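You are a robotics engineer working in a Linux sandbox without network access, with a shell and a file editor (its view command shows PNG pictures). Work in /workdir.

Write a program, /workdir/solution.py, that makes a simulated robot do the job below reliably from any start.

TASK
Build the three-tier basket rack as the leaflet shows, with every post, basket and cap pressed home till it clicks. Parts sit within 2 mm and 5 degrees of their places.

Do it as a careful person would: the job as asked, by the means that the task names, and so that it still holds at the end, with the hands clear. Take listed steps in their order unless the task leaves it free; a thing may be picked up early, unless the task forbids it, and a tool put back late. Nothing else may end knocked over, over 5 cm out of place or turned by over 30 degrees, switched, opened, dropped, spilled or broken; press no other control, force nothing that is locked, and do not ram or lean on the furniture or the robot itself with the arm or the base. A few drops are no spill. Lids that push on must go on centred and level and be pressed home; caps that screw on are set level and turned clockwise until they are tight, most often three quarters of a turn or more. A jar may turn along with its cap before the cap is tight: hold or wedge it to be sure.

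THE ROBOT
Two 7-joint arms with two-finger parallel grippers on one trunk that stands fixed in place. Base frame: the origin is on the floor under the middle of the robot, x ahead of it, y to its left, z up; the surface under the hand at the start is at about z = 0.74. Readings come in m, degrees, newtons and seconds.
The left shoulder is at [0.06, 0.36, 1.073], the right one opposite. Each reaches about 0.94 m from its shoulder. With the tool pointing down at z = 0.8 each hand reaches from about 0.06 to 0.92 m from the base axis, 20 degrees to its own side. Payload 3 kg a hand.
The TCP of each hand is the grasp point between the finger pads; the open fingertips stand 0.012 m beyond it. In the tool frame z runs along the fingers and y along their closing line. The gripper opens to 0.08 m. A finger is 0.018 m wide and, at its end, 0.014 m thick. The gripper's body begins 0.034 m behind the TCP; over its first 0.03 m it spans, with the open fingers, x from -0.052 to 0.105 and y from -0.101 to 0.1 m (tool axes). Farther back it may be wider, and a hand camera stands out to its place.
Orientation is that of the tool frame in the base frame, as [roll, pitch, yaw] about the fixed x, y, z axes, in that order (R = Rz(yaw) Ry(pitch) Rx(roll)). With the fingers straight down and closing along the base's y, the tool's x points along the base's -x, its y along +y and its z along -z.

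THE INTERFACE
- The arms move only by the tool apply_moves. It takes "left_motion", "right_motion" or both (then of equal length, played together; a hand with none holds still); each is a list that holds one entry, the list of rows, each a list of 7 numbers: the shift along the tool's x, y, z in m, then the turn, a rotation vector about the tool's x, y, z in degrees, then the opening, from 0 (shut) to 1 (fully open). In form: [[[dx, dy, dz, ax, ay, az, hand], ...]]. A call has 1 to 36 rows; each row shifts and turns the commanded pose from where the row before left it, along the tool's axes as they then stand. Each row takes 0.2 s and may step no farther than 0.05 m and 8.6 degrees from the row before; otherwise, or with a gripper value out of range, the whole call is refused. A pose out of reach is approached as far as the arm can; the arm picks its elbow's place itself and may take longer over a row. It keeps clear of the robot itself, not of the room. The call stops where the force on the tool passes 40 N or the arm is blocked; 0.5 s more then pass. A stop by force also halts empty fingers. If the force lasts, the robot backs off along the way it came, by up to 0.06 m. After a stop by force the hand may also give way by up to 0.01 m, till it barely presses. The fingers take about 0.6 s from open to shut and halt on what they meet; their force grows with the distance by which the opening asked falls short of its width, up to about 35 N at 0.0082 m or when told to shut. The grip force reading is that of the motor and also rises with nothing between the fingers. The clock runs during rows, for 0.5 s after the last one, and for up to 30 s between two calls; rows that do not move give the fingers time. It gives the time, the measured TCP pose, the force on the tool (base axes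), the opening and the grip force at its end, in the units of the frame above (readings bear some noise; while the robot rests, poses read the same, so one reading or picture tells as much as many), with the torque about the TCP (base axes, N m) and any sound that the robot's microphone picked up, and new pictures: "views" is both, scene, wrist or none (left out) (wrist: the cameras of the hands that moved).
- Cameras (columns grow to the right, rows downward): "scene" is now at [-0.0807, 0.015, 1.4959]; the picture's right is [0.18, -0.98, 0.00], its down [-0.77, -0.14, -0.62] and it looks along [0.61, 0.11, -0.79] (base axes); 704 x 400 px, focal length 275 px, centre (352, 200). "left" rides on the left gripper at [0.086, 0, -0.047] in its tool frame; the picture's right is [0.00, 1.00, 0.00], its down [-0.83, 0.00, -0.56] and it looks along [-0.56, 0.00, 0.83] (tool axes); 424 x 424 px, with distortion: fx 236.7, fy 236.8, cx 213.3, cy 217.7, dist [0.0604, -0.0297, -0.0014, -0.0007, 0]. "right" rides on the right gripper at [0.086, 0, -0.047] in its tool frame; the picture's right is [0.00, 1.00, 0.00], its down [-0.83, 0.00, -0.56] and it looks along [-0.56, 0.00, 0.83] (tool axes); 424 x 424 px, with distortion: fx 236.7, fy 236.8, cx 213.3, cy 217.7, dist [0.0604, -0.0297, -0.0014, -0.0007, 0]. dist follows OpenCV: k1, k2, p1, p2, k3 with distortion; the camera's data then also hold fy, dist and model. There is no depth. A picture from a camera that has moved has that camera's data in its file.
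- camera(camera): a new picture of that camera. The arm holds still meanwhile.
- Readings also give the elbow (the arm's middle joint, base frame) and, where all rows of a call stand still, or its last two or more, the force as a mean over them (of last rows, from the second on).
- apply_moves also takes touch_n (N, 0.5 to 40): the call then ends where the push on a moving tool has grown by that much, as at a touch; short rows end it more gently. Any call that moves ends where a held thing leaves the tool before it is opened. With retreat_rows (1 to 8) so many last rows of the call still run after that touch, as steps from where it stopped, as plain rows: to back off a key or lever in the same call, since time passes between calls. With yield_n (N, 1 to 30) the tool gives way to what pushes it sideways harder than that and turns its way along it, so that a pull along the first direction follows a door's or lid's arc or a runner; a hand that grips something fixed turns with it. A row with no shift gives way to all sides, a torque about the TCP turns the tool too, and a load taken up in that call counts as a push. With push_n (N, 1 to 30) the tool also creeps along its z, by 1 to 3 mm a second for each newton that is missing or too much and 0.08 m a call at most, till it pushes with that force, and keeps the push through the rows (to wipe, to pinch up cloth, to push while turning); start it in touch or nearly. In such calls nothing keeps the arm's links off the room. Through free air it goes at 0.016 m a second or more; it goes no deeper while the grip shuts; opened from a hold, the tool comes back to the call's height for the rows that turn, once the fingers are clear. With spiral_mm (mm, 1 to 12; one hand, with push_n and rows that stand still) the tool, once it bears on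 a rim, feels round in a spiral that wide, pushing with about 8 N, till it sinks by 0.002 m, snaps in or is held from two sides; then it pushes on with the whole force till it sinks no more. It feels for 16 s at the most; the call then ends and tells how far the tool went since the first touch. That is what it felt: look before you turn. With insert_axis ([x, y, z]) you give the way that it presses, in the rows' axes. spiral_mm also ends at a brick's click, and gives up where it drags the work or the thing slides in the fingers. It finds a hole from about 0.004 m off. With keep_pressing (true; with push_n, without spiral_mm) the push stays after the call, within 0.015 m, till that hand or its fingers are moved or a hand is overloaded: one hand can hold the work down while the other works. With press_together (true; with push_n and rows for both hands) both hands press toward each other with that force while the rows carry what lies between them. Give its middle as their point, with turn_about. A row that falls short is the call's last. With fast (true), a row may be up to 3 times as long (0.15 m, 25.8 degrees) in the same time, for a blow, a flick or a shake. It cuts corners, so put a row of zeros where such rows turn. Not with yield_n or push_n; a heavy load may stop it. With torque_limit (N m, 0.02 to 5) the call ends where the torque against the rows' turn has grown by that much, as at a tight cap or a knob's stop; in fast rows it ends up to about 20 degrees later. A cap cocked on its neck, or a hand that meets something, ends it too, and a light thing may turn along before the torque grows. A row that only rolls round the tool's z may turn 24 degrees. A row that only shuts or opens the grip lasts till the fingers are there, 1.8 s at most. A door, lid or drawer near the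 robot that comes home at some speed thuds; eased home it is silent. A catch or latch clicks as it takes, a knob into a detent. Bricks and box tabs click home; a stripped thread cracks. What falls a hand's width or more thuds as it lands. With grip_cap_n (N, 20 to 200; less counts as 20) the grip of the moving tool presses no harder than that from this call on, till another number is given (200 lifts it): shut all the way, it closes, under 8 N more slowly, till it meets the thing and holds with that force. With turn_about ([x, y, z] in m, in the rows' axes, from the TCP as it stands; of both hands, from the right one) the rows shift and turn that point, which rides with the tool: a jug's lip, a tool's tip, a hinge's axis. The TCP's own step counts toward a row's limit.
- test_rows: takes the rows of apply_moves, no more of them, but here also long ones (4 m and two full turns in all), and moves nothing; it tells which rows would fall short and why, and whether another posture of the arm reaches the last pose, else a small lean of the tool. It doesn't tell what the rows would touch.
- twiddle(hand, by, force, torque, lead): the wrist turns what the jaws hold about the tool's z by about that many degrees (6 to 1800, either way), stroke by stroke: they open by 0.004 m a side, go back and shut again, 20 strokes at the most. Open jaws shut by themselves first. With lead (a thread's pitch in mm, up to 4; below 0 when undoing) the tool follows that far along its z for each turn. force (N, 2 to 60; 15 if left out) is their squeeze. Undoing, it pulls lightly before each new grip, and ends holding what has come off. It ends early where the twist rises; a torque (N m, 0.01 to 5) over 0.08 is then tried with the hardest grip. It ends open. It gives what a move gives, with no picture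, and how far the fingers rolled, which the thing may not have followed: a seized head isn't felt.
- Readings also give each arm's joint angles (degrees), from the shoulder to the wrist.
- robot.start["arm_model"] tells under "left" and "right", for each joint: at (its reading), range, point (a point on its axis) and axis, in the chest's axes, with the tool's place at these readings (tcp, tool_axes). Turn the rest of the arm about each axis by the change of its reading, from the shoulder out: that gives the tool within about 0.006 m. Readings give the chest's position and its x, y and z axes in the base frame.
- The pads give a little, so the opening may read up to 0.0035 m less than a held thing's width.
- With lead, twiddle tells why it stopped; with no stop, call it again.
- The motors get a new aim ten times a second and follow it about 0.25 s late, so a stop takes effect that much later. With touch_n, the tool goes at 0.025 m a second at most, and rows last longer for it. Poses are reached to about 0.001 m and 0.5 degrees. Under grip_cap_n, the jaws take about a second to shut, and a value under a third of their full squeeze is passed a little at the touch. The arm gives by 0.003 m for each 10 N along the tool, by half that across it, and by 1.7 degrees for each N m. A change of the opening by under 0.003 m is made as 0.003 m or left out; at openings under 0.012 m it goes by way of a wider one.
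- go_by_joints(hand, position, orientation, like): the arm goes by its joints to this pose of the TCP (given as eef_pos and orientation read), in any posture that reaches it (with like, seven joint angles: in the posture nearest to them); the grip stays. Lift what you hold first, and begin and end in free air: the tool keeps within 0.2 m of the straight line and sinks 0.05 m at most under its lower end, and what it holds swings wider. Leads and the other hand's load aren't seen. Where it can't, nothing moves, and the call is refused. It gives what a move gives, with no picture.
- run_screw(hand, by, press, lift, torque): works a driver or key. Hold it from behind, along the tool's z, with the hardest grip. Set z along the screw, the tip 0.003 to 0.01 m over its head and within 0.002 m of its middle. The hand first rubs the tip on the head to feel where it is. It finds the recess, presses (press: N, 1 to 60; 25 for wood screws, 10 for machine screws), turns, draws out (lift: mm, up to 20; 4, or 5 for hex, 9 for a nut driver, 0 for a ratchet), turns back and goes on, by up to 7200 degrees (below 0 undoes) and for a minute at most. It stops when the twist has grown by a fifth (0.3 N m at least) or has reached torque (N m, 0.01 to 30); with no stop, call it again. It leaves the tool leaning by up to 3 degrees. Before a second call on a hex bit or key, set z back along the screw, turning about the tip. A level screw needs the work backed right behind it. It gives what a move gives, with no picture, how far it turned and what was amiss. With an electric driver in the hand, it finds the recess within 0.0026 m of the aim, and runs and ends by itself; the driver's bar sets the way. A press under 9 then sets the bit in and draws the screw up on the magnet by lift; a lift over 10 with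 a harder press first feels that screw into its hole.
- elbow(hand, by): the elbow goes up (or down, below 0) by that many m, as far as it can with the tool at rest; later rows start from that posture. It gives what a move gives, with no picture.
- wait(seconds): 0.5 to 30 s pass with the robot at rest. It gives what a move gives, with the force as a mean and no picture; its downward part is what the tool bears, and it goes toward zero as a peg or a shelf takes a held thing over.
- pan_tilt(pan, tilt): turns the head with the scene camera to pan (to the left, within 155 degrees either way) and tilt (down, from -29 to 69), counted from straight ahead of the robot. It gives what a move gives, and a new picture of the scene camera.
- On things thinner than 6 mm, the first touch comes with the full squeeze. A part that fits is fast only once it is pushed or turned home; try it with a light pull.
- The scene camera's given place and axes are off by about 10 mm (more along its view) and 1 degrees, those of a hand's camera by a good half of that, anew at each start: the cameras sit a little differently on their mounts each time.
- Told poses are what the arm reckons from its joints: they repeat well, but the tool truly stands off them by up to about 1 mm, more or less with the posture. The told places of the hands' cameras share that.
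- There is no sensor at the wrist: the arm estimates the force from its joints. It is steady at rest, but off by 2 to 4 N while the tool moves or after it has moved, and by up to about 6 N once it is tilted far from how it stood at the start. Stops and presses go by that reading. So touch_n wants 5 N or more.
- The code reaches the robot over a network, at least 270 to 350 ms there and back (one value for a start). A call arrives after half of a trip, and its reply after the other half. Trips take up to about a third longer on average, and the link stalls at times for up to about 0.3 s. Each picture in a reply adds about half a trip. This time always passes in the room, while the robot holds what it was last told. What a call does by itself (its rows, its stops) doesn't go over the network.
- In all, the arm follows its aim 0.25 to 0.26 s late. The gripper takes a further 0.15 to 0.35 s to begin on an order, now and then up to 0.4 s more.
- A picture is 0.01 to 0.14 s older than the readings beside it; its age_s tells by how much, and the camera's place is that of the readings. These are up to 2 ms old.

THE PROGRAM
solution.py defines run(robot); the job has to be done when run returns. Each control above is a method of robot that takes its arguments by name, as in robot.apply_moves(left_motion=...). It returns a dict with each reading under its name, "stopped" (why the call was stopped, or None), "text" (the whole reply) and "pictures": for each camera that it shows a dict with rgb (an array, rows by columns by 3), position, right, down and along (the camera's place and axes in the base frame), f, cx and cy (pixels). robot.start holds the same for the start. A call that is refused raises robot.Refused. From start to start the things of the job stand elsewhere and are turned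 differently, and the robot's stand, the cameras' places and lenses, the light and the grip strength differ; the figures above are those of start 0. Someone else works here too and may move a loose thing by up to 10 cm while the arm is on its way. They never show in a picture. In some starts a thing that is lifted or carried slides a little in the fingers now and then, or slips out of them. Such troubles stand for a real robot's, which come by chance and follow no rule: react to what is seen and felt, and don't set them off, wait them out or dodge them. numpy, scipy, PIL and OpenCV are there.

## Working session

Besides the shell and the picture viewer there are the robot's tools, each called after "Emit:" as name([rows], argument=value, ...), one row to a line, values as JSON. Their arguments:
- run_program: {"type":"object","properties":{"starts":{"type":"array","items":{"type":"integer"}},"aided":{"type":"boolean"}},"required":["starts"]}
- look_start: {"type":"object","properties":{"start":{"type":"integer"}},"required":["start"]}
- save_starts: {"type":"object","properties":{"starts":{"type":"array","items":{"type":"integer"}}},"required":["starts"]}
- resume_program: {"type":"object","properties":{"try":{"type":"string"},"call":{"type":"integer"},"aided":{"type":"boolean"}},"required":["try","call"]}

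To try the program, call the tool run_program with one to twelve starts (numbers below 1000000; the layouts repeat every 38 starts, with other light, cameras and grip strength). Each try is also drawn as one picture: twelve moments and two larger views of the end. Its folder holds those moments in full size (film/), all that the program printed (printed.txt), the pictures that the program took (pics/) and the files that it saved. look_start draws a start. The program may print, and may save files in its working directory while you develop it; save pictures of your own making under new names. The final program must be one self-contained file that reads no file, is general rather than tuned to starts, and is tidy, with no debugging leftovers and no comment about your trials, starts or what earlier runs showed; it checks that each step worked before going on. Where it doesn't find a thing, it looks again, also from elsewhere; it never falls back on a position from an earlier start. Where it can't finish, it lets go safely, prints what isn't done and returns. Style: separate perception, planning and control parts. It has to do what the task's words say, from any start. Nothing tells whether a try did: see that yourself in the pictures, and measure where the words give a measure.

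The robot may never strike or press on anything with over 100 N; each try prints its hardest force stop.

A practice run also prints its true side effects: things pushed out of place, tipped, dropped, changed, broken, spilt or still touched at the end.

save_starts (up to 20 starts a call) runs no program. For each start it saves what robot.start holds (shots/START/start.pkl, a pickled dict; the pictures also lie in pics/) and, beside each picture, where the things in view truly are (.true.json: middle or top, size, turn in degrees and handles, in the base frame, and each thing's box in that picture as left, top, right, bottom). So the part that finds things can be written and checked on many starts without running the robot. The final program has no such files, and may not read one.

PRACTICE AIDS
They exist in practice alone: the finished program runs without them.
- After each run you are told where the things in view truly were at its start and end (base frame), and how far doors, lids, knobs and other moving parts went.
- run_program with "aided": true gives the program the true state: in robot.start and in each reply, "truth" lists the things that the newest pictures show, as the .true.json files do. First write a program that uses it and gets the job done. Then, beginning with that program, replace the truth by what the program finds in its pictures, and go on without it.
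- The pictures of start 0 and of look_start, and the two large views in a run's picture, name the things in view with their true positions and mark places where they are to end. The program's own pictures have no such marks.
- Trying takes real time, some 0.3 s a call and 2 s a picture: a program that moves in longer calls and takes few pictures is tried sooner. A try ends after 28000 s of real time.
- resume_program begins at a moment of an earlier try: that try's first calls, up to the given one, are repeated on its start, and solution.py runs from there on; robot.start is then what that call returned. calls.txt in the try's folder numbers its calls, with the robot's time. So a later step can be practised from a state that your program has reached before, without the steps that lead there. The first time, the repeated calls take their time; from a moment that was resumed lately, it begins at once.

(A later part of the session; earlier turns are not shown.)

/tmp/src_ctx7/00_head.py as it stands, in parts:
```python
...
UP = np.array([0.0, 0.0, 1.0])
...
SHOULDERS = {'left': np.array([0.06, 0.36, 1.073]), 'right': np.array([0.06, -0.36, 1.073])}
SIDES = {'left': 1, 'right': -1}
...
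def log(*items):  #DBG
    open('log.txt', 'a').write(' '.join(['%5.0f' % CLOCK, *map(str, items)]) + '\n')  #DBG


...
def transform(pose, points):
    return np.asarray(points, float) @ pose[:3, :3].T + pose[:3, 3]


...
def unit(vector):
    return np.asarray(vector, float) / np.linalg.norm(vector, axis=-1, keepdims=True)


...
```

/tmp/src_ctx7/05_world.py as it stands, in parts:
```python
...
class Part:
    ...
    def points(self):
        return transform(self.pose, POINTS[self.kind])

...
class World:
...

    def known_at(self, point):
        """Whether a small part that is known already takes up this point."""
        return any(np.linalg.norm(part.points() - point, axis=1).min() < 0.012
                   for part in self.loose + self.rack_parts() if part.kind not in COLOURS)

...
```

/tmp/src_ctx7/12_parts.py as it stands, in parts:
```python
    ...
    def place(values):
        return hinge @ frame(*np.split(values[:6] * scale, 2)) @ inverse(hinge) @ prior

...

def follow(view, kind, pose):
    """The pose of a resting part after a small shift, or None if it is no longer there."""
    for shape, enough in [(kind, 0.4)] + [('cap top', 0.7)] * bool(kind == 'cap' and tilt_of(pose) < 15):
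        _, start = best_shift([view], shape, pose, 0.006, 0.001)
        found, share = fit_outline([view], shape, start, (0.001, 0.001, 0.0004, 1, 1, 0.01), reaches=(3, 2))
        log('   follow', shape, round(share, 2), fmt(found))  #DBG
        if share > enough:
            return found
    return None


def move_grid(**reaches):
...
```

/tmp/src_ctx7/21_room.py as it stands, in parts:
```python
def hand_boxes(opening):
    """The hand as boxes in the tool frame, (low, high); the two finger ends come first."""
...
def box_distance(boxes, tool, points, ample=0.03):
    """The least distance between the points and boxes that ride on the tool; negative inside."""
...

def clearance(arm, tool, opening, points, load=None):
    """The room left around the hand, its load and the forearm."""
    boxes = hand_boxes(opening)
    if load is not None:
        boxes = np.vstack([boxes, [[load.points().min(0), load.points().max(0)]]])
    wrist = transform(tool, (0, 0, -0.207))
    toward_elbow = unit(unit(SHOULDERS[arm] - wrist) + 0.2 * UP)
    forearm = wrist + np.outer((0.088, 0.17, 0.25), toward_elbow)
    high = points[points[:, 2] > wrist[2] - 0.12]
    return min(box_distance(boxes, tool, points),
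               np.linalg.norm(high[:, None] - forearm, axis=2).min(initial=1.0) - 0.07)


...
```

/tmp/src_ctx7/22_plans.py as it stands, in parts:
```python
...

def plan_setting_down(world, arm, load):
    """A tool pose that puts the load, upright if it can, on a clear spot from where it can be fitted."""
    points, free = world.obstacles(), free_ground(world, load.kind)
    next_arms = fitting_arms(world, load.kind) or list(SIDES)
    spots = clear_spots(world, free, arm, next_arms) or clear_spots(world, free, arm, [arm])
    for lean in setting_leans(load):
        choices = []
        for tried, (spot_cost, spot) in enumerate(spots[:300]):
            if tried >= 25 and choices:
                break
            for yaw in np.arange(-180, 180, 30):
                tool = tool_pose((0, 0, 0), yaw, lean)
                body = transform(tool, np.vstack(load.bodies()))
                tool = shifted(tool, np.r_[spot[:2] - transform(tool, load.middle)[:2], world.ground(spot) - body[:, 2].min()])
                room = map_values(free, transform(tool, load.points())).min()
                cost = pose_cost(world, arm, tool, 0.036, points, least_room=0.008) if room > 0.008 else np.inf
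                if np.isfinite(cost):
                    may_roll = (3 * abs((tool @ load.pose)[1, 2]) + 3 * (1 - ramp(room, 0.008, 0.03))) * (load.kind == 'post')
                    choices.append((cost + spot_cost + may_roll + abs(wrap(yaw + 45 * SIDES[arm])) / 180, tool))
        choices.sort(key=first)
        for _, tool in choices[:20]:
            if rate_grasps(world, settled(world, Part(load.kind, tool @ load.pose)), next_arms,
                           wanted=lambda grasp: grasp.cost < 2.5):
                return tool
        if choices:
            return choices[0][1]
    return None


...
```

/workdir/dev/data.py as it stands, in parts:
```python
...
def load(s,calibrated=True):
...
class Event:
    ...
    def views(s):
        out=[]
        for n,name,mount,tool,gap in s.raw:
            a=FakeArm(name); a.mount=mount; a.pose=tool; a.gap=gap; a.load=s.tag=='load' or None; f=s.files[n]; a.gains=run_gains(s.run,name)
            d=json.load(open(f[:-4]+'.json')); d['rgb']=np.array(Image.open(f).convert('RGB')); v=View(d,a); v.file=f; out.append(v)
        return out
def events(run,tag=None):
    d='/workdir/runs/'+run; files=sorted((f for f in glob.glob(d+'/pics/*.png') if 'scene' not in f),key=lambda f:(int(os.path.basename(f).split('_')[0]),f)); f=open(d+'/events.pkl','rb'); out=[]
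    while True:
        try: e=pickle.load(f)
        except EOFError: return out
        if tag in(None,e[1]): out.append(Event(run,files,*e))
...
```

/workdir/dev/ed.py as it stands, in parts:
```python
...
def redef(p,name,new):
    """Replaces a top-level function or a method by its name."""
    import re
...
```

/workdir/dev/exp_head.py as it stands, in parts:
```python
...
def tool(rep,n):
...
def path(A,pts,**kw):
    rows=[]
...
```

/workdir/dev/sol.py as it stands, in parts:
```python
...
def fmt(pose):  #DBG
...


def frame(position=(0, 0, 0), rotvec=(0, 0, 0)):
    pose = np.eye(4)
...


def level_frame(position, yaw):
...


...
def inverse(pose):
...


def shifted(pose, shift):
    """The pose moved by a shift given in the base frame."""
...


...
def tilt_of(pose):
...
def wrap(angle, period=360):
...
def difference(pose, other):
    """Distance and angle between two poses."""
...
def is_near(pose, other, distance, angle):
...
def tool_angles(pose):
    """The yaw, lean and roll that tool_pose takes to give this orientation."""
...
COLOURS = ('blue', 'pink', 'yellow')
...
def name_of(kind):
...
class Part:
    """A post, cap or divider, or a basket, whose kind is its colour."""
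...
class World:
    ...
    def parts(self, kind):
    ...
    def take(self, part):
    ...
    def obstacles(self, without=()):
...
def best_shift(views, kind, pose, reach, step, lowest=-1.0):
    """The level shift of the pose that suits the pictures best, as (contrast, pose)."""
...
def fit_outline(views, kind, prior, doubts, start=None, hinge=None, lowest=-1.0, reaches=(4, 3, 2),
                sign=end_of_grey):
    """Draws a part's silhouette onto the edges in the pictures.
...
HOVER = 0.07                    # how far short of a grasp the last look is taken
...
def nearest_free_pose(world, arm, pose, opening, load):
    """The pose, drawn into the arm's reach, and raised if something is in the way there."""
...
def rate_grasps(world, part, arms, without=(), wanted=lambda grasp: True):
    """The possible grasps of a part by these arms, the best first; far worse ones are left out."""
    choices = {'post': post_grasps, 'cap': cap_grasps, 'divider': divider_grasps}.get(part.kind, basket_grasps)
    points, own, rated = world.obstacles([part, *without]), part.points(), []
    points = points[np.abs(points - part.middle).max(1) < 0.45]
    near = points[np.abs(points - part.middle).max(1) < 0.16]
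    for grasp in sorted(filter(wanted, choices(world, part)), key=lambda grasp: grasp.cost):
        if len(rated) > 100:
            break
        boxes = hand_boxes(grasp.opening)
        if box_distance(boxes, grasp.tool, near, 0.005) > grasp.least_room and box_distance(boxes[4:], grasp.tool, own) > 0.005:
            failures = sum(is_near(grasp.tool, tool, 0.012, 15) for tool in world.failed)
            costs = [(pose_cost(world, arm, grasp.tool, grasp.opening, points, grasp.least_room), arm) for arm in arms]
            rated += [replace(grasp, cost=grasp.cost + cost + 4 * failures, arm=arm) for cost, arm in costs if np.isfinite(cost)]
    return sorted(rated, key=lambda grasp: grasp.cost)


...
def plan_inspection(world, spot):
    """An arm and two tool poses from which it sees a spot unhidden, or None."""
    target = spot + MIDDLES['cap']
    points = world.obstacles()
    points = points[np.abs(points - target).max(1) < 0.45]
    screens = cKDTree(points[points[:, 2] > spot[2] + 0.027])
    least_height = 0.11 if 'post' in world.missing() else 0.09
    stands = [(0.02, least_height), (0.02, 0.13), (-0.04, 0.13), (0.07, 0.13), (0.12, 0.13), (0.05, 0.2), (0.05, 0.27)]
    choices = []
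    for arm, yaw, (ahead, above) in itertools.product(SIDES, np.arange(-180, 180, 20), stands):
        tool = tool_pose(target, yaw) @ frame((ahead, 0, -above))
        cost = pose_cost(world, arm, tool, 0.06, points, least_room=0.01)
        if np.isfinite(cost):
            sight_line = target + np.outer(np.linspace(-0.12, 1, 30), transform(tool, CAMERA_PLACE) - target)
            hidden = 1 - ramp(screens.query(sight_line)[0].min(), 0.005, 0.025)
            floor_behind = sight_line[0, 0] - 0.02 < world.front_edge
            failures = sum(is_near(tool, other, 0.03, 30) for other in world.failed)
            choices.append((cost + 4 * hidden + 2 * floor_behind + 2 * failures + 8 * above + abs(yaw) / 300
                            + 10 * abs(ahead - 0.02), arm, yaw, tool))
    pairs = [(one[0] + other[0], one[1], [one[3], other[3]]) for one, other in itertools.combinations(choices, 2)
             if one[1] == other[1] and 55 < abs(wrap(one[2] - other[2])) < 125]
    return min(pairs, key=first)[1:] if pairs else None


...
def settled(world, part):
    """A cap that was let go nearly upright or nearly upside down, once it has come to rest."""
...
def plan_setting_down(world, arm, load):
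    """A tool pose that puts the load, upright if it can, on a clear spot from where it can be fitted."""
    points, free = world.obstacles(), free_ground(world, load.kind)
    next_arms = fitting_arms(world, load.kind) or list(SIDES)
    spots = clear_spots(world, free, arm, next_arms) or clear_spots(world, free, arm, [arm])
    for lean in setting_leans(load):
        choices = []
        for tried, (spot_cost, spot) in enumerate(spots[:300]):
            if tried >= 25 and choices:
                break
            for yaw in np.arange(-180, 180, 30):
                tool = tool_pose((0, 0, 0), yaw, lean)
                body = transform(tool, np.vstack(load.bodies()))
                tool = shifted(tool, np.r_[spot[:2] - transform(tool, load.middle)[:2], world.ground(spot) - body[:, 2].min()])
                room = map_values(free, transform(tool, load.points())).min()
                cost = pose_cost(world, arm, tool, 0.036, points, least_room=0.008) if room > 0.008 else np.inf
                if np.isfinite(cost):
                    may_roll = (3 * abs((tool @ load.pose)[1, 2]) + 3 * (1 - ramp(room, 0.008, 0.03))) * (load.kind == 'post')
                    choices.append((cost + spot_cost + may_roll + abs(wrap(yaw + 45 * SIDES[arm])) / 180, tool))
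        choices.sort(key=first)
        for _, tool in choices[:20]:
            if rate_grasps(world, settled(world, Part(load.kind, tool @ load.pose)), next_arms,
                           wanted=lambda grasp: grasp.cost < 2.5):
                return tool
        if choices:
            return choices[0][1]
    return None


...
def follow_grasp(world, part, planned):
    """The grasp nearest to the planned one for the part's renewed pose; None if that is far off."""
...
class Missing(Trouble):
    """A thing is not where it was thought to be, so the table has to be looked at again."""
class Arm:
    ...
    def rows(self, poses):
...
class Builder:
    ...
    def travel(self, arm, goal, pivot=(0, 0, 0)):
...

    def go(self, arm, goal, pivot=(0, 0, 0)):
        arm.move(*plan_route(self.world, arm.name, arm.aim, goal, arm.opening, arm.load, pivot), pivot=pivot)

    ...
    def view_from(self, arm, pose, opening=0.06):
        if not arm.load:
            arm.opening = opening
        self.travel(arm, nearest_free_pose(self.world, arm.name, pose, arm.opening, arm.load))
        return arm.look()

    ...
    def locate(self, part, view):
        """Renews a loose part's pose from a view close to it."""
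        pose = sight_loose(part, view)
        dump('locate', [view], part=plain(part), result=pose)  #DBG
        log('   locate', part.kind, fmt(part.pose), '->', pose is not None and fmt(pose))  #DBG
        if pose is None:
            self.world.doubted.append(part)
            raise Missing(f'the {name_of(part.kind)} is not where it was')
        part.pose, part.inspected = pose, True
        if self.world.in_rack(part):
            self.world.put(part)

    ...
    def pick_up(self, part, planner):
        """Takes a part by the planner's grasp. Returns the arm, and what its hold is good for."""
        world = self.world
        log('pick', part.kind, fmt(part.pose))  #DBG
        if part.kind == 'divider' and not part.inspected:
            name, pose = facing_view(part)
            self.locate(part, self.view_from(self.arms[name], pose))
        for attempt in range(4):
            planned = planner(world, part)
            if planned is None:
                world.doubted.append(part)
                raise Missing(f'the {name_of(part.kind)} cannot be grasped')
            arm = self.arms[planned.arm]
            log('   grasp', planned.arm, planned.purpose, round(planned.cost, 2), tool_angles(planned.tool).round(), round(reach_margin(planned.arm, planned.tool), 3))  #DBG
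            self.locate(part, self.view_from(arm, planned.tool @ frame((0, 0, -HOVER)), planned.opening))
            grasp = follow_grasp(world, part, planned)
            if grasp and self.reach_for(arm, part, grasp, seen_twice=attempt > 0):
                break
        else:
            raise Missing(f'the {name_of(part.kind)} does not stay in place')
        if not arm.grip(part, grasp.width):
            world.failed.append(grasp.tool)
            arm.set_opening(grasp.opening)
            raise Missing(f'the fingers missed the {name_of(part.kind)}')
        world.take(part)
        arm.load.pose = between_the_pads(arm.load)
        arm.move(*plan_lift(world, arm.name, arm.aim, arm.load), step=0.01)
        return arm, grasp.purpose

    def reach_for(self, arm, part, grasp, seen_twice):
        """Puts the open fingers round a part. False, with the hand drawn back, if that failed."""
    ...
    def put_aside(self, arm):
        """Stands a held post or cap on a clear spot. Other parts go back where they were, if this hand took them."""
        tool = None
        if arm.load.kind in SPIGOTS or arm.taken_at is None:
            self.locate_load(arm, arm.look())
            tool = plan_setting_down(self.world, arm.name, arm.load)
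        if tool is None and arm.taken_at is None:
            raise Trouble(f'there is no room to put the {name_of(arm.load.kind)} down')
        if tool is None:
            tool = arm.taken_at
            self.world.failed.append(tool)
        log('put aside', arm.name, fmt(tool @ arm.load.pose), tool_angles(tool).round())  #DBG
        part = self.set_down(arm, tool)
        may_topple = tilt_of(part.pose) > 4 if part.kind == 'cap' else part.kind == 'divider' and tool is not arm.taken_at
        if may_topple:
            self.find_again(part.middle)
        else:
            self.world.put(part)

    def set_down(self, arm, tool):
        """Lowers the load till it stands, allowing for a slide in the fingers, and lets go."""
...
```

```bash
cd /workdir/dev; cat > /tmp/a.py <<'EOF'
from data import *
import sol; sol.log=lambda *a:None
rng=np.random.default_rng(0); rows=[]
for d in sorted(glob.glob('/workdir/runs/04[014]_*')+glob.glob('/workdir/runs/03[6-9]_*')):
    if not os.path.exists(d+'/events.pkl'): continue
    for e in events(os.path.basename(d),'locate'):
        p=e.part
        if p.kind in COLOURS or p.kind=='divider' or (p.kind=='post' and tilt_of(p.pose)<2.5) or (tilt_of(p.pose)<15 and e.result is not None and rng.random()>.15): continue
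        v=e.views[0]; out=[]
        for off in [np.zeros(3)]+[r*np.array([np.cos(a),np.sin(a),0]) for r in (.006,.03) for a in rng.uniform(0,6.3,1)]:
            pose=shifted(p.pose,off)
            st=best_shift([v],p.kind,pose,.006,.001)[1]; f1,s1=fit_outline([v],p.kind,st,(.001,.001,.0004,1,1,.01),reaches=(3,2))
            f2,s2=fit_outline([v],p.kind,pose,(.0015,.0015,.0004,1,1,.01),reaches=(5,3,2),sign=end_of_smooth)
            out+=[s1,s2,difference(f2,f1 if not off.any() and s1>.4 else p.pose)[0]*1e3]
        rows.append(out)
        if out[0]<.6 or out[1]<.5: print(e.run,round(e.clock),p.kind,round(tilt_of(p.pose)),np.round(out,2))
r=np.array(rows); print(len(r)); print(np.percentile(r,[0,5,25,50,75,95,100],axis=0).round(2))
EOF
./py -W ignore /tmp/a.py
```

```text
036_start118 949 cap 0 [ 0.    0.    0.16  0.    0.    5.96  0.    0.02 29.84]
036_start120 1015 cap 158 [ 0.37  0.52  1.12  0.56  0.13  4.75  0.    0.   30.02]
036_start133 656 cap 0 [ 0.02  0.07  1.61  0.14  0.03  5.67  0.    0.05 28.85]
036_start133 1258 cap 1 [ 0.28  0.47  1.36  0.4   0.24  6.16  0.    0.   30.06]
036_start133 1373 cap 0 [ 0.3   0.4   1.48  0.3   0.3   3.35  0.    0.04 29.62]
036_start133 1459 cap 16 [ 0.38  0.    0.41  0.12  0.07  5.53  0.02  0.03 32.09]
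036_start145 750 cap 157 [ 0.6   0.43  1.55  0.58  0.4   2.37  0.    0.   30.  ]
036_start145 775 cap 180 [ 0.73  0.34  3.    0.73  0.41  5.47  0.    0.   29.95]
039_start156 865 cap 141 [ 0.34  0.46  2.68  0.22  0.23  5.36  0.    0.02 30.13]
039_start156 980 cap 134 [ 0.42  0.52  1.05  0.42  0.31  5.39  0.01  0.19 30.34]
039_start156 1112 cap 141 [ 0.37  0.44  2.93  0.23  0.19  3.64  0.    0.   29.99]
039_start156 1352 cap 135 [ 0.43  0.47  1.05  0.42  0.29  5.43  0.    0.   29.97]
039_start156 1440 cap 136 [ 0.42  0.48  0.73  0.31  0.28  3.56  0.    0.05 30.15]
039_start156 1517 cap 141 [ 0.35  0.44  2.73  0.46  0.19  4.55  0.11  0.13 27.43]
039_start156 1605 cap 141 [ 0.34  0.46  2.83  0.34  0.32  4.7   0.09  0.03 29.37]
039_start156 1686 cap 141 [ 0.32  0.44  2.74  0.37  0.27  4.28  0.05  0.05 28.55]
039_start158 723 cap 157 [ 0.49  0.55  1.54  0.65  0.55  2.06  0.    0.   30.  ]
039_start158 747 cap 180 [ 0.78  0.3   3.89  0.82  0.16  5.65  0.    0.1  27.54]
039_start159 810 cap 17 [ 0.49  0.45  0.34  0.51  0.49  2.49  0.    0.   30.04]
039_start168 860 cap 14 [ 0.16  0.    0.83  0.13  0.1   5.4   0.    0.   30.  ]
039_start168 948 cap 36 [ 0.28  0.    0.24  0.17  0.04  5.33  0.16  0.02 29.77]
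039_start168 1030 cap 38 [ 0.2   0.06  0.39  0.2   0.    6.1   0.07  0.02 30.37]
039_start168 1111 cap 37 [ 0.31  0.    0.22  0.08  0.    6.15  0.    0.   30.  ]
039_start168 1196 cap 38 [ 0.    0.08  2.93  0.    0.    6.    0.    0.   30.  ]
039_start175 1121 cap 30 [ 0.12  0.    0.55  0.11  0.02  5.53  0.    0.   30.  ]
039_start175 1220 cap 28 [ 0.11  0.02  1.33  0.07  0.04  6.04  0.    0.   30.  ]
039_start175 1319 cap 28 [ 0.12  0.    0.79  0.04  0.05  6.06  0.02  0.08 29.86]
039_start175 1416 cap 28 [ 0.09  0.05  0.42  0.02  0.11  6.28  0.    0.   30.  ]
039_start175 1514 cap 29 [ 0.11  0.04  0.38  0.16  0.02  5.02  0.    0.   30.01]
039_start184 945 cap 1 [ 0.38  0.86  1.28  0.63  0.31  6.58  0.03  0.23 28.84]
039_start184 1042 cap 1 [ 0.36  0.87  1.21  0.44  0.87  1.43  0.08  0.12 32.59]
039_start184 1153 cap 1 [ 0.41  0.87  0.74  0.49  0.84  1.44  0.    0.13 29.64]
041_start190 865 cap 66 [ 0.03  0.15  0.38  0.06  0.15  5.67  0.    0.22 28.97]
041_start190 1032 cap 133 [ 0.56  0.49  2.75  0.49  0.35  4.98  0.    0.   30.  ]
041_start190 1169 cap 88 [ 0.56  0.79  0.7   0.56  0.88  6.71  0.01  0.06 30.18]
041_start201 700 cap 0 [ 0.57  0.85  2.02  0.75  0.27  3.84  0.    0.15 30.33]
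041_start201 787 cap 90 [ 0.56  0.75  0.21  0.56  0.16  4.28  0.    0.   30.  ]
044_start236 705 cap 89 [ 0.43  0.72  6.19  0.53  0.35  5.45  0.    0.   29.88]
044_start245 844 cap 88 [ 0.25  0.82  0.5   0.54  0.26  5.32  0.    0.   30.21]
044_start245 907 cap 87 [ 0.37  0.87  0.65  0.4   0.1   5.7   0.04  0.01 29.7 ]
044_start245 974 cap 86 [ 0.38  0.88  0.14  0.53  0.12  4.88  0.11  0.11 29.85]
044_start245 1040 cap 87 [ 0.33  0.88  0.54  0.33  0.28  5.77  0.    0.   30.04]
044_start245 1107 cap 88 [ 0.32  0.88  0.42  0.5   0.11  5.41  0.05  0.   29.39]
044_start245 1175 cap 88 [ 0.36  0.85  0.86  0.4   0.1   5.65  0.04  0.   30.16]
044_start245 1241 cap 87 [ 0.37  0.84  0.7   0.36  0.26  2.72  0.    0.   29.98]
044_start245 1309 cap 88 [ 0.36  0.88  0.73  0.51  0.29  5.68  0.    0.   30.07]
140
[[ 0.    0.    0.01  0.    0.    0.19  0.    0.   26.84]
 [ 0.12  0.02  0.07  0.11  0.03  0.47  0.    0.   27.59]
 [ 0.42  0.63  0.21  0.53  0.19  1.45  0.    0.   29.68]
 [ 0.83  0.82  0.41  0.83  0.35  4.68  0.    0.02 29.99]
 [ 0.93  0.88  0.97  0.92  0.82  5.67  0.    0.07 30.04]
 [ 1.    0.98  2.74  1.    0.98  6.73  0.08  0.18 30.82]
 [ 1.    1.    6.19  1.    1.    7.83  0.42  0.36 32.59]]
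```

```bash
cd /workdir/dev; ./pe <<'EOF'
redef('21_room.py','clearance','''def forearm_balls(arm, tool):
    """The middles of balls that take in the forearm, with the bulge on the inner side of the wrist."""
    wrist = transform(tool, (0, 0, -0.207))
    toward_elbow = unit(unit(SHOULDERS[arm] - wrist) + 0.3 * UP)
    hinge = unit(np.cross(tool[:3, 2], toward_elbow))
    places = np.array([(0, 0), (0.08, 0), (0.16, 0), (0, 0.062), (0.08, 0.04)])
    return wrist + 0.088 * np.cross(hinge, tool[:3, 2]) + places @ [toward_elbow, -SIDES[arm] * hinge]


def clearance(arm, tool, opening, points, load=None):
    """The room left around the hand, its load and the forearm."""
    boxes, balls = hand_boxes(opening), forearm_balls(arm, tool)
    if load is not None:
        boxes = np.vstack([boxes, [[load.points().min(0), load.points().max(0)]]])
    high = points[points[:, 2] > balls[:, 2].min() - 0.1]
    return min(box_distance(boxes, tool, points), cdist(high, balls).min(initial=1.0) - 0.07)
''')
redef('12_parts.py','follow','''def follow(view, kind, pose):
    """The pose of a resting part after a small shift, or None if it is no longer there."""
    doubts, fits = (0.001, 0.001, 0.0004, 1, 1, 0.01), []
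    for shape, enough in [(kind, 0.4)] + [('cap top', 0.7)] * bool(kind == 'cap' and tilt_of(pose) < 15):
        start = best_shift([view], shape, pose, 0.006, 0.001)[1]
        fits.append((enough, *fit_outline([view], shape, start, doubts, reaches=(3, 2))))
    fits.append((0.55, *fit_outline([view], kind, pose, doubts, reaches=(5, 3, 2), sign=end_of_smooth)))
    log('   follow', [(round(share, 2), (found[:3, 3] - pose[:3, 3]).round(4)) for _, found, share in fits])  #DBG
    surplus, found = max(((share - enough, found) for enough, found, share in fits), key=first)
    return found if surplus > 0 else None
''')
sub('05_world.py','''    def known_at(self, point):''','''    def times_doubted(self, part):
        """How often a closer look has failed to bear out such a part in this very place."""
        return sum(other.kind == part.kind and np.linalg.norm(other.middle - part.middle) < 0.003 for other in self.doubted)

    def known_at(self, point):''')
EOF
sed -n 1,30p src/00_head.py; sed -n 150,232p src/13_survey.py
```

```text
"""Builds the three-tier basket rack in the order of its leaflet.

Blue basket, four posts, pink basket, four posts, yellow basket, four caps, two dividers.
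The file has four parts: geometry, perception, planning and control. Lengths are in metres,
angles in degrees unless they are rotation vectors, and poses are 4 x 4 matrices.
"""
import collections
import contextlib
import copy
import functools
import itertools
from dataclasses import dataclass, field, replace

import cv2
import numpy as np
from scipy import ndimage
from scipy.optimize import least_squares, minimize
from scipy.spatial import cKDTree
from scipy.spatial.transform import Rotation

# ======================================================================================
# Geometry: the parts, the hand, and poses
# ======================================================================================

UP = np.array([0.0, 0.0, 1.0])
TABLE_GUESS = 0.74
BOARD_HEIGHT = 0.009
LEAFLET_HEIGHT, TUB_HEIGHT = 0.3, 0.11

# A basket's frame lies in the middle of its perforated floor, with x along its length.
    def front_edge(self, y):
        """The x at which the table begins, around this y."""
        column = int((y - MAP_LOW[1]) / MAP_STEP)
        woody = np.median(self.wood[:, max(column - 50, 0):column + 50], axis=1) > 0.6
        return MAP_LOW[0] + MAP_STEP * np.argmax(ndimage.binary_opening(woody, np.ones(8)))

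    def scenery(self, nearest_x, baskets):
        """Points on the sides of the big things at the back: the white leaflet and the blue tub."""
        masks = masks_without(self.views, baskets)
        at_the_back = plane_grid(MAP_LOW, MAP_HIGH, MAP_STEP)[..., 0] > nearest_x
        white, _ = agreement(self.views, [view.pale for view in self.views], self.table, masks)
        leaflet = ndimage.binary_opening(blur(white, 2) > 0.5, np.ones((9, 9)))
        blue = [view.coloured('blue').astype(np.float32) for view in self.views]
        foot, rim = (convex_cover((agreement(self.views, blue, z, masks)[0] > 0.4) & at_the_back)
                     for z in (self.table, self.table + TUB_HEIGHT))
        tub = rim & ndimage.binary_dilation(foot, iterations=5)
        return np.vstack([self.sides(leaflet & at_the_back, LEAFLET_HEIGHT), self.sides(tub, TUB_HEIGHT)])

    def sides(self, region, height):
        border = np.argwhere(region & ~ndimage.binary_erosion(region)) * MAP_STEP + MAP_LOW
        border = border[np.unique(np.round(border / 0.012), axis=0, return_index=True)[1]]
        return np.vstack([np.column_stack([border, np.full(len(border), z)])
                          for z in self.table + np.arange(height, 0, -0.025)])


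def rough_basket(views, colour, table):
    found = [item for view in views for item in basket_outlines(view, colour, table + FOOT_HEIGHT)]
    return max(found, key=first)[1] if found else None


def read_table(views, world):
    """Renews all that the world knows about the things beside the rack."""
    if world.tiers:
        top = rough_basket(views, COLOURS[world.tiers - 1], world.floor_height() - FOOT_HEIGHT)
        if top is not None and not is_near(turned_like(top, world.rack), world.rack, 0.018, 6):
            world.rack = turned_like(top, world.rack)
    survey = Survey(views, world.table)
    survey.set_aside(world.rack_parts())
    baskets = [Part(colour, rough_basket(views, colour, world.table)) for colour in COLOURS[world.tiers:]]
    world.loose = [basket for basket in baskets if basket.pose is not None]
    if not world.boards:
        world.boards = survey.boards()
        if len(world.boards) < 2:
            world.boards = []
            return
        world.front_edge = survey.front_edge(world.middle[1])
        world.scenery = survey.scenery(world.middle[0] + 0.19, world.loose)
        grid = plane_grid(MAP_LOW, MAP_HIGH, MAP_STEP, world.table)
        world.bare = np.any([survey.wood > 0.5] + [footprint_distance(basket.pose, grid) < 0.04
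                                                   for basket in world.loose], 0)

    def standing(kind, poses):
        parts = [Part(kind, at_height(pose, world.ground(pose[:3, 3]))) for pose in poses]
        doubted = np.array([part.middle for part in world.doubted if part.kind == kind]).reshape(-1, 3)
        return [part for part in parts if world.within_bounds(part.middle)
                and np.linalg.norm(doubted - part.middle, axis=1).min(initial=1.0) > 0.015
                ][:world.left_to_do().count(kind)]

    in_holders = [pose for pose in survey.standing_dividers()
                  if any(np.linalg.norm(pose[:2, 3] - board[:2, 3]) < 0.025 and abs(pose[:3, 0] @ board[:3, 1]) > 0.95
                         for board in world.boards)]
    world.loose += standing('post', survey.standing_posts(world.holders)) + standing('divider', in_holders)
    world.spots = find_spots(views, world)


def refine_baskets(world, views, spot):
    """Makes the poses of the loose baskets near a spot exact, as far as the views show them."""
    for basket, view in itertools.product(world.loose, views):
        if basket.kind in COLOURS and not basket.inspected and footprint_distance(basket.pose, spot) < 0.1:
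            sighting = sight_basket(view, basket.kind, basket.pose)
            if sighting and is_near(sighting.pose, basket.pose, 0.025, 10):
                log('   refined', basket.kind, fmt(basket.pose), fmt(sighting.pose))  #DBG
                basket.pose, basket.inspected = sighting.pose, True


def sight_spot(world, views, spot):
    """The part that views from close by show at a spot, or None."""
    fits = [(*(fit_cap(views, spot, world.surfaces_at) if kind == 'cap' else
               fit_fallen(views, kind, spot, world.surfaces_at(spot, 0.02))), kind) for kind in world.missing()]
    quality, pose, kind = max(fits, key=first)
    part = Part(kind, pose, inspected=True)
    return part if quality > (0.72 if kind == 'cap' else 0.95) and not world.known_at(part.middle) else None
```

```bash
cd /workdir/dev; ./pe <<'EOF'
sub('00_head.py','from scipy.spatial import cKDTree\n','from scipy.spatial import cKDTree\nfrom scipy.spatial.distance import cdist\n')
sub('05_world.py','''    def times_doubted(self, part):''','''    def failures_near(self, tool, distance, angle):
        return sum(is_near(tool, other, distance, angle) for other in self.failed)

    def times_doubted(self, part):''')
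sub('22_plans.py','failures = sum(is_near(grasp.tool, tool, 0.012, 15) for tool in world.failed)','failures = world.failures_near(grasp.tool, 0.012, 15)')
sub('22_plans.py','''            failures = sum(is_near(tool, other, 0.03, 30) for other in world.failed)
''','''            failures = world.failures_near(tool, 0.03, 30)
''')
sub('22_plans.py','''                    choices.append((cost + spot_cost + may_roll + abs(wrap(yaw + 45 * SIDES[arm])) / 180, tool))
''','''                    cost += spot_cost + may_roll + 3 * world.failures_near(tool, 0.04, 40)
                    choices.append((cost + abs(wrap(yaw + 45 * SIDES[arm])) / 180, tool))
''')
sub('40_job.py','''    def go(self, arm, goal, pivot=(0, 0, 0)):
''','''    @contextlib.contextmanager
    def trying(self, tool):
        """Notes a tool pose as one that has failed, if there is a trouble on the way to it."""
        try:
            yield
        except Trouble:
            self.world.failed.append(tool)
            raise

    def go(self, arm, goal, pivot=(0, 0, 0)):
''')
sub('40_job.py','''        self.travel(arm, nearest_free_pose(self.world, arm.name, pose, arm.opening, arm.load))
''','''        with self.trying(pose):
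            self.travel(arm, nearest_free_pose(self.world, arm.name, pose, arm.opening, arm.load))
''')
sub('40_job.py','''            self.locate(part, self.view_from(arm, planned.tool @ frame((0, 0, -HOVER)), planned.opening))
            grasp = follow_grasp(world, part, planned)
            if grasp and self.reach_for(arm, part, grasp, seen_twice=attempt > 0):
                break
''','''            with self.trying(planned.tool):
                self.locate(part, self.view_from(arm, planned.tool @ frame((0, 0, -HOVER)), planned.opening))
                grasp = follow_grasp(world, part, planned)
                if grasp and self.reach_for(arm, part, grasp, seen_twice=attempt > 0):
                    break
''')
sub('40_job.py','''        part = self.set_down(arm, tool)
''','''        with self.trying(tool):
            part = self.set_down(arm, tool)
''')
sub('40_job.py','''        """Renews a loose part's pose from a view close to it."""
''','''        """Renews a loose part's pose from a view close to it. One that is found there time and again is believed."""
''')
sub('40_job.py','''        if pose is None:
            self.world.doubted.append(part)
            raise Missing(f'the {name_of(part.kind)} is not where it was')
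        part.pose, part.inspected = pose, True
''','''        if pose is None and self.world.times_doubted(part) < 2:
            self.world.doubted.append(Part(part.kind, part.pose))
            raise Missing(f'the {name_of(part.kind)} is not where it was')
        part.pose, part.inspected = part.pose if pose is None else pose, True
''')
EOF
grep -v "poke\|press\|heard\|  off \|elbow\|SHORT\|stops so far\|cap fits" ../runs/044_start236/log.txt | awk '($1>690 && $1<742)' | cut -c1-190
cat > /tmp/a.py <<'EOF'
from data import *
import sol; sol.log=lambda *a:None
es=events('044_start236','state'); print([round(e.clock) for e in es if 680<e.clock<830])
w=min(es,key=lambda e:abs(e.clock-806)).world; w.site=w.rack
def P(x,y,z,r,p,yw):
    f=frame(np.array([x,y,z])/1e3); f[:3,:3]=Rotation.from_euler('xyz',[r,p,yw],degrees=True).as_matrix(); return f
for t in (P(683.6,-362.1,863.1,-179.8,-43.7,-144.8),P(683.0,-360.3,834.4,179.7,-43.8,-144.3),P(682.4,-360.9,831.2,-179.9,-43.7,-144.1)):
    print(clearance('right',t,.036,w.obstacles(w.parts('cap'))))
for e in es:
    if 680<e.clock<830:
        w=e.world; w.site=w.rack
        for c in w.parts('cap'):
            gs=rate_grasps(w,c,SIDES); g=gs[0]; print(round(e.clock),fmt(c.pose),g.arm,round(g.cost,1),tool_angles(g.tool).round())
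            if tilt_of(c.pose)>15:
                w2=replace(w); w2.take(c); load=Part('cap',inverse(g.tool)@c.pose); t0=time.time(); t=plan_setting_down(w2,g.arm,load); n=settled(w2,Part('cap',t@load.pose))
                print('   ->',fmt(n.pose),round(time.time()-t0,1),[ (round(x[0].cost,1) if x else None) for a in (-30,-15,0,15,30) for x in [rate_grasps(w2,Part('cap',level_frame(n.middle,a)@frame(-n.middle)@n.pose),SIDES)]])
EOF
./py -W ignore /tmp/a.py
```

```text
  694 pick cap (524.4 -565.0 751.1 | -88.9 -10.0 5.1)
  694    grasp right set down 19.0 [95.  0.  0.] 0.233
  705    follow cap 0.43 (523.4 -559.0 751.0 | -88.9 -10.0 5.1)
  705    locate cap (524.4 -565.0 751.1 | -88.9 -10.0 5.1) -> (523.4 -559.0 751.0 | -88.9 -10.0 5.1)
  712    grip cap 0.0201 [-0.1, 0.7, 0.2]
  714    slide 4.0
  714    held 0.93 (17.4 0.0 6.7 | 180.0 -88.8 180.0) -> (19.7 1.4 6.8 | -179.3 -88.5 179.3)
  714 put aside right (634.6 -396.0 759.2 | 90.0 90.0 120.0) [30.  2.  0.]
  725    down at (-0.4 -0.6 3.4 | -0.0 0.2 0.4)
  738    spot [ 0.646 -0.39   0.749] ('cap', '(628.7 -396.6 761.6 | -100.2 69.8 -75.6)')
  738 pick cap (628.7 -396.6 761.6 | -100.2 69.8 -75.6)
  738    grasp right set down 19.0 [24.  0.  0.] 0.198
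  741    follow cap 0.76 (628.7 -396.7 761.5 | -100.3 69.9 -75.2)
  741    locate cap (628.7 -396.6 761.6 | -100.2 69.8 -75.6) -> (628.7 -396.7 761.5 | -100.3 69.9 -75.2)
[694, 738, 772, 806, 813]
0.00430720853671486
-0.0182089762499806
-0.021604923248944814
694 (524.4 -565.0 751.1 | -88.9 -10.0 5.1) right 9.0 [95.  0.  0.]
   -> (634.6 -396.0 759.2 | -90.0 -10.0 -60.0) 1.0 [np.float64(2.4), np.float64(9.0), np.float64(9.0), np.float64(9.0), np.float64(9.0)]
738 (628.7 -396.6 761.6 | -100.2 69.8 -75.6) right 9.0 [24.  0.  0.]
   -> (634.6 -396.0 759.2 | -90.0 70.1 -60.0) 1.0 [np.float64(2.4), np.float64(9.0), np.float64(9.0), np.float64(9.0), np.float64(9.0)]
772 (636.5 -395.5 760.4 | -88.8 50.0 -54.9) right 9.0 [34.  0.  0.]
   -> (634.6 -396.0 759.2 | -90.0 50.0 -60.0) 1.0 [np.float64(2.4), np.float64(9.0), np.float64(9.0), np.float64(9.0), np.float64(9.0)]
806 (627.9 -400.9 755.9 | -55.8 46.4 -28.5) right 1.6 [35. 30. -0.]
   -> (660.0 -390.0 748.5 | 0.0 0.0 0.0) 0.7 [np.float64(0.0), np.float64(0.0), np.float64(0.0), np.float64(0.0), np.float64(0.0)]
813 (627.9 -400.9 755.9 | -55.8 46.4 -28.5) right 1.6 [35. 30. -0.]
   -> (660.0 -390.0 748.5 | 0.0 0.0 0.0) 0.8 [np.float64(0.0), np.float64(0.0), np.float64(0.0), np.float64(0.0), np.float64(0.0)]
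```

```bash
cd /workdir/dev; ./pe <<'EOF'
sub('22_plans.py','''        for _, tool in choices[:20]:
            if rate_grasps(world, settled(world, Part(load.kind, tool @ load.pose)), next_arms,
                           wanted=lambda grasp: grasp.cost < 2.5):
                return tool
''','''        for _, tool in choices[:20] + choices[20::3]:
            if easy_to_take(world, settled(world, Part(load.kind, tool @ load.pose)), next_arms):
                return tool
''')
sub('22_plans.py','''def plan_setting_down(world, arm, load):''','''def easy_to_take(world, part, arms):
    """Whether one of the arms has a good grasp of a part, even if it lies and rolls round a little."""
    for turn in (0,) if abs(part.pose[2, 2]) > 0.9 else (0, 20, -20):
        rolled = Part(part.kind, level_frame(part.middle, turn) @ frame(-part.middle) @ part.pose)
        if not any(grasp.cost < 6 for grasp in rate_grasps(world, rolled, arms, wanted=lambda grasp: grasp.cost < 2.9)):
            return False
    return True


def plan_setting_down(world, arm, load):''')
EOF
./py -W ignore /tmp/a.py | cut -c1-200; timeout 560 ./py -W ignore dry.py 2>&1 | tail -45 | cut -c1-200
```

```text
[694, 738, 772, 806, 813]
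0.00430720853671486
-0.0182089762499806
-0.021604923248944814
694 (524.4 -565.0 751.1 | -88.9 -10.0 5.1) right 9.0 [95.  0.  0.]
   -> (645.0 -432.0 759.2 | -90.0 -10.0 0.0) 1.4 [np.float64(9.0), np.float64(2.8), np.float64(2.1), np.float64(2.1), np.float64(2.2)]
738 (628.7 -396.6 761.6 | -100.2 69.8 -75.6) right 9.0 [24.  0.  0.]
   -> (645.0 -432.0 759.2 | -90.0 70.1 0.0) 1.4 [np.float64(9.0), np.float64(2.8), np.float64(2.1), np.float64(2.1), np.float64(2.2)]
772 (636.5 -395.5 760.4 | -88.8 50.0 -54.9) right 9.0 [34.  0.  0.]
   -> (645.0 -432.0 759.2 | -90.0 50.0 -0.0) 1.4 [np.float64(9.0), np.float64(2.8), np.float64(2.1), np.float64(2.1), np.float64(2.2)]
806 (627.9 -400.9 755.9 | -55.8 46.4 -28.5) right 1.6 [35. 30. -0.]
   -> (660.0 -390.0 748.5 | 0.0 0.0 0.0) 0.8 [np.float64(0.0), np.float64(0.0), np.float64(0.0), np.float64(0.0), np.float64(0.0)]
813 (627.9 -400.9 755.9 | -55.8 46.4 -28.5) right 1.6 [35. 30. -0.]
   -> (660.0 -390.0 748.5 | 0.0 0.0 0.0) 0.7 [np.float64(0.0), np.float64(0.0), np.float64(0.0), np.float64(0.0), np.float64(0.0)]
0 left 0 sim 607 aside 1 ho 2 raised 0 rim 1 room 0.004 left t=168 pink | reach -0.063 right t=437 cap []
1 left 0 sim 563 aside 0 ho 0 raised 0 rim 0 room -0.005 left t=177 pink | reach -0.008 left t=179 pink []
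2 left 0 sim 555 aside 0 ho 0 raised 0 rim 0  []
3 left 0 sim 574 aside 1 ho 0 raised 0 rim 1  []
4 left 0 sim 681 aside 4 ho 0 raised 0 rim 0 reach 0.004 right t=633 divider []
5 left 0 sim 570 aside 0 ho 0 raised 0 rim 0  []
6 left 0 sim 599 aside 2 ho 0 raised 0 rim 0 room 0.003 left t=419 cap []
7 left 0 sim 629 aside 3 ho 0 raised 0 rim 0 room 0.003 right t=43 post []
8 left 0 sim 588 aside 1 ho 0 raised 0 rim 0 room 0.003 left t=171 pink | reach -0.001 left t=171 pink []
9 left 0 sim 584 aside 1 ho 0 raised 0 rim 0 reach -0.001 right t=315 yellow []
10 left 0 sim 554 aside 0 ho 0 raised 0 rim 1 reach -0.007 left t=173 pink []
11 left 0 sim 675 aside 5 ho 0 raised 0 rim 0 room -0.005 left t=175 pink []
12 left 0 sim 587 aside 1 ho 0 raised 0 rim 1 room 0.003 right t=404 cap []
13 left 0 sim 622 aside 1 ho 2 raised 0 rim 0 room 0.006 left t=154 pink | reach -0.055 right t=449 cap []
14 left 0 sim 582 aside 1 ho 0 raised 0 rim 2 reach 0.004 right t=307 yellow []
15 left 0 sim 581 aside 1 ho 0 raised 0 rim 0 reach 0.000 right t=330 yellow []
16 left 0 sim 589 aside 2 ho 0 raised 0 rim 0 room 0.004 left t=434 cap []
17 left 0 sim 590 aside 1 ho 0 raised 0 rim 2 reach 0.002 right t=307 yellow []
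18 left 0 sim 555 aside 0 ho 0 raised 0 rim 2  []
19 left 0 sim 667 aside 3 ho 2 raised 0 rim 0 room 0.003 right t=119 post | reach -0.054 right t=495 cap []
20 left 0 sim 621 aside 2 ho 0 raised 0 rim 0  []
21 left 0 sim 562 aside 0 ho 0 raised 0 rim 0 reach 0.004 left t=146 pink []
22 left 0 sim 558 aside 0 ho 0 raised 0 rim 0 reach 0.005 right t=303 yellow []
23 left 0 sim 614 aside 2 ho 0 raised 2 rim 0 room 0.003 left t=206 pink | reach -0.004 right t=357 yellow []
24 left 0 sim 554 aside 0 ho 0 raised 0 rim 0 reach -0.005 left t=164 pink []
25 left 0 sim 677 aside 2 ho 4 raised 0 rim 0 reach -0.053 right t=411 cap []
26 left 0 sim 583 aside 1 ho 0 raised 0 rim 0  []
27 left 0 sim 594 aside 1 ho 0 raised 0 rim 0 reach -0.005 left t=197 pink []
28 left 0 sim 561 aside 1 ho 0 raised 0 rim 0  []
29 left 0 sim 583 aside 1 ho 0 raised 0 rim 1 room 0.002 left t=439 cap []
30 left 0 sim 592 aside 1 ho 0 raised 0 rim 0 reach 0.006 right t=321 yellow []
31 left 0 sim 647 aside 3 ho 2 raised 0 rim 1 reach -0.045 right t=476 cap []
32 left 0 sim 589 aside 1 ho 0 raised 0 rim 0 room 0.005 left t=170 pink | reach -0.002 right t=330 yellow []
33 left 0 sim 565 aside 0 ho 0 raised 0 rim 1 room 0.005 right t=15 blue | reach -0.008 left t=176 pink []
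34 left 0 sim 684 aside 3 ho 2 raised 0 rim 1 reach -0.053 right t=29 blue []
35 left 0 sim 554 aside 0 ho 0 raised 0 rim 0  []
36 left 0 sim 563 aside 0 ho 0 raised 0 rim 0  []
37 left 0 sim 680 aside 3 ho 2 raised 0 rim 0 room 0.003 left t=11 blue | reach -0.044 left t=492 cap []
```

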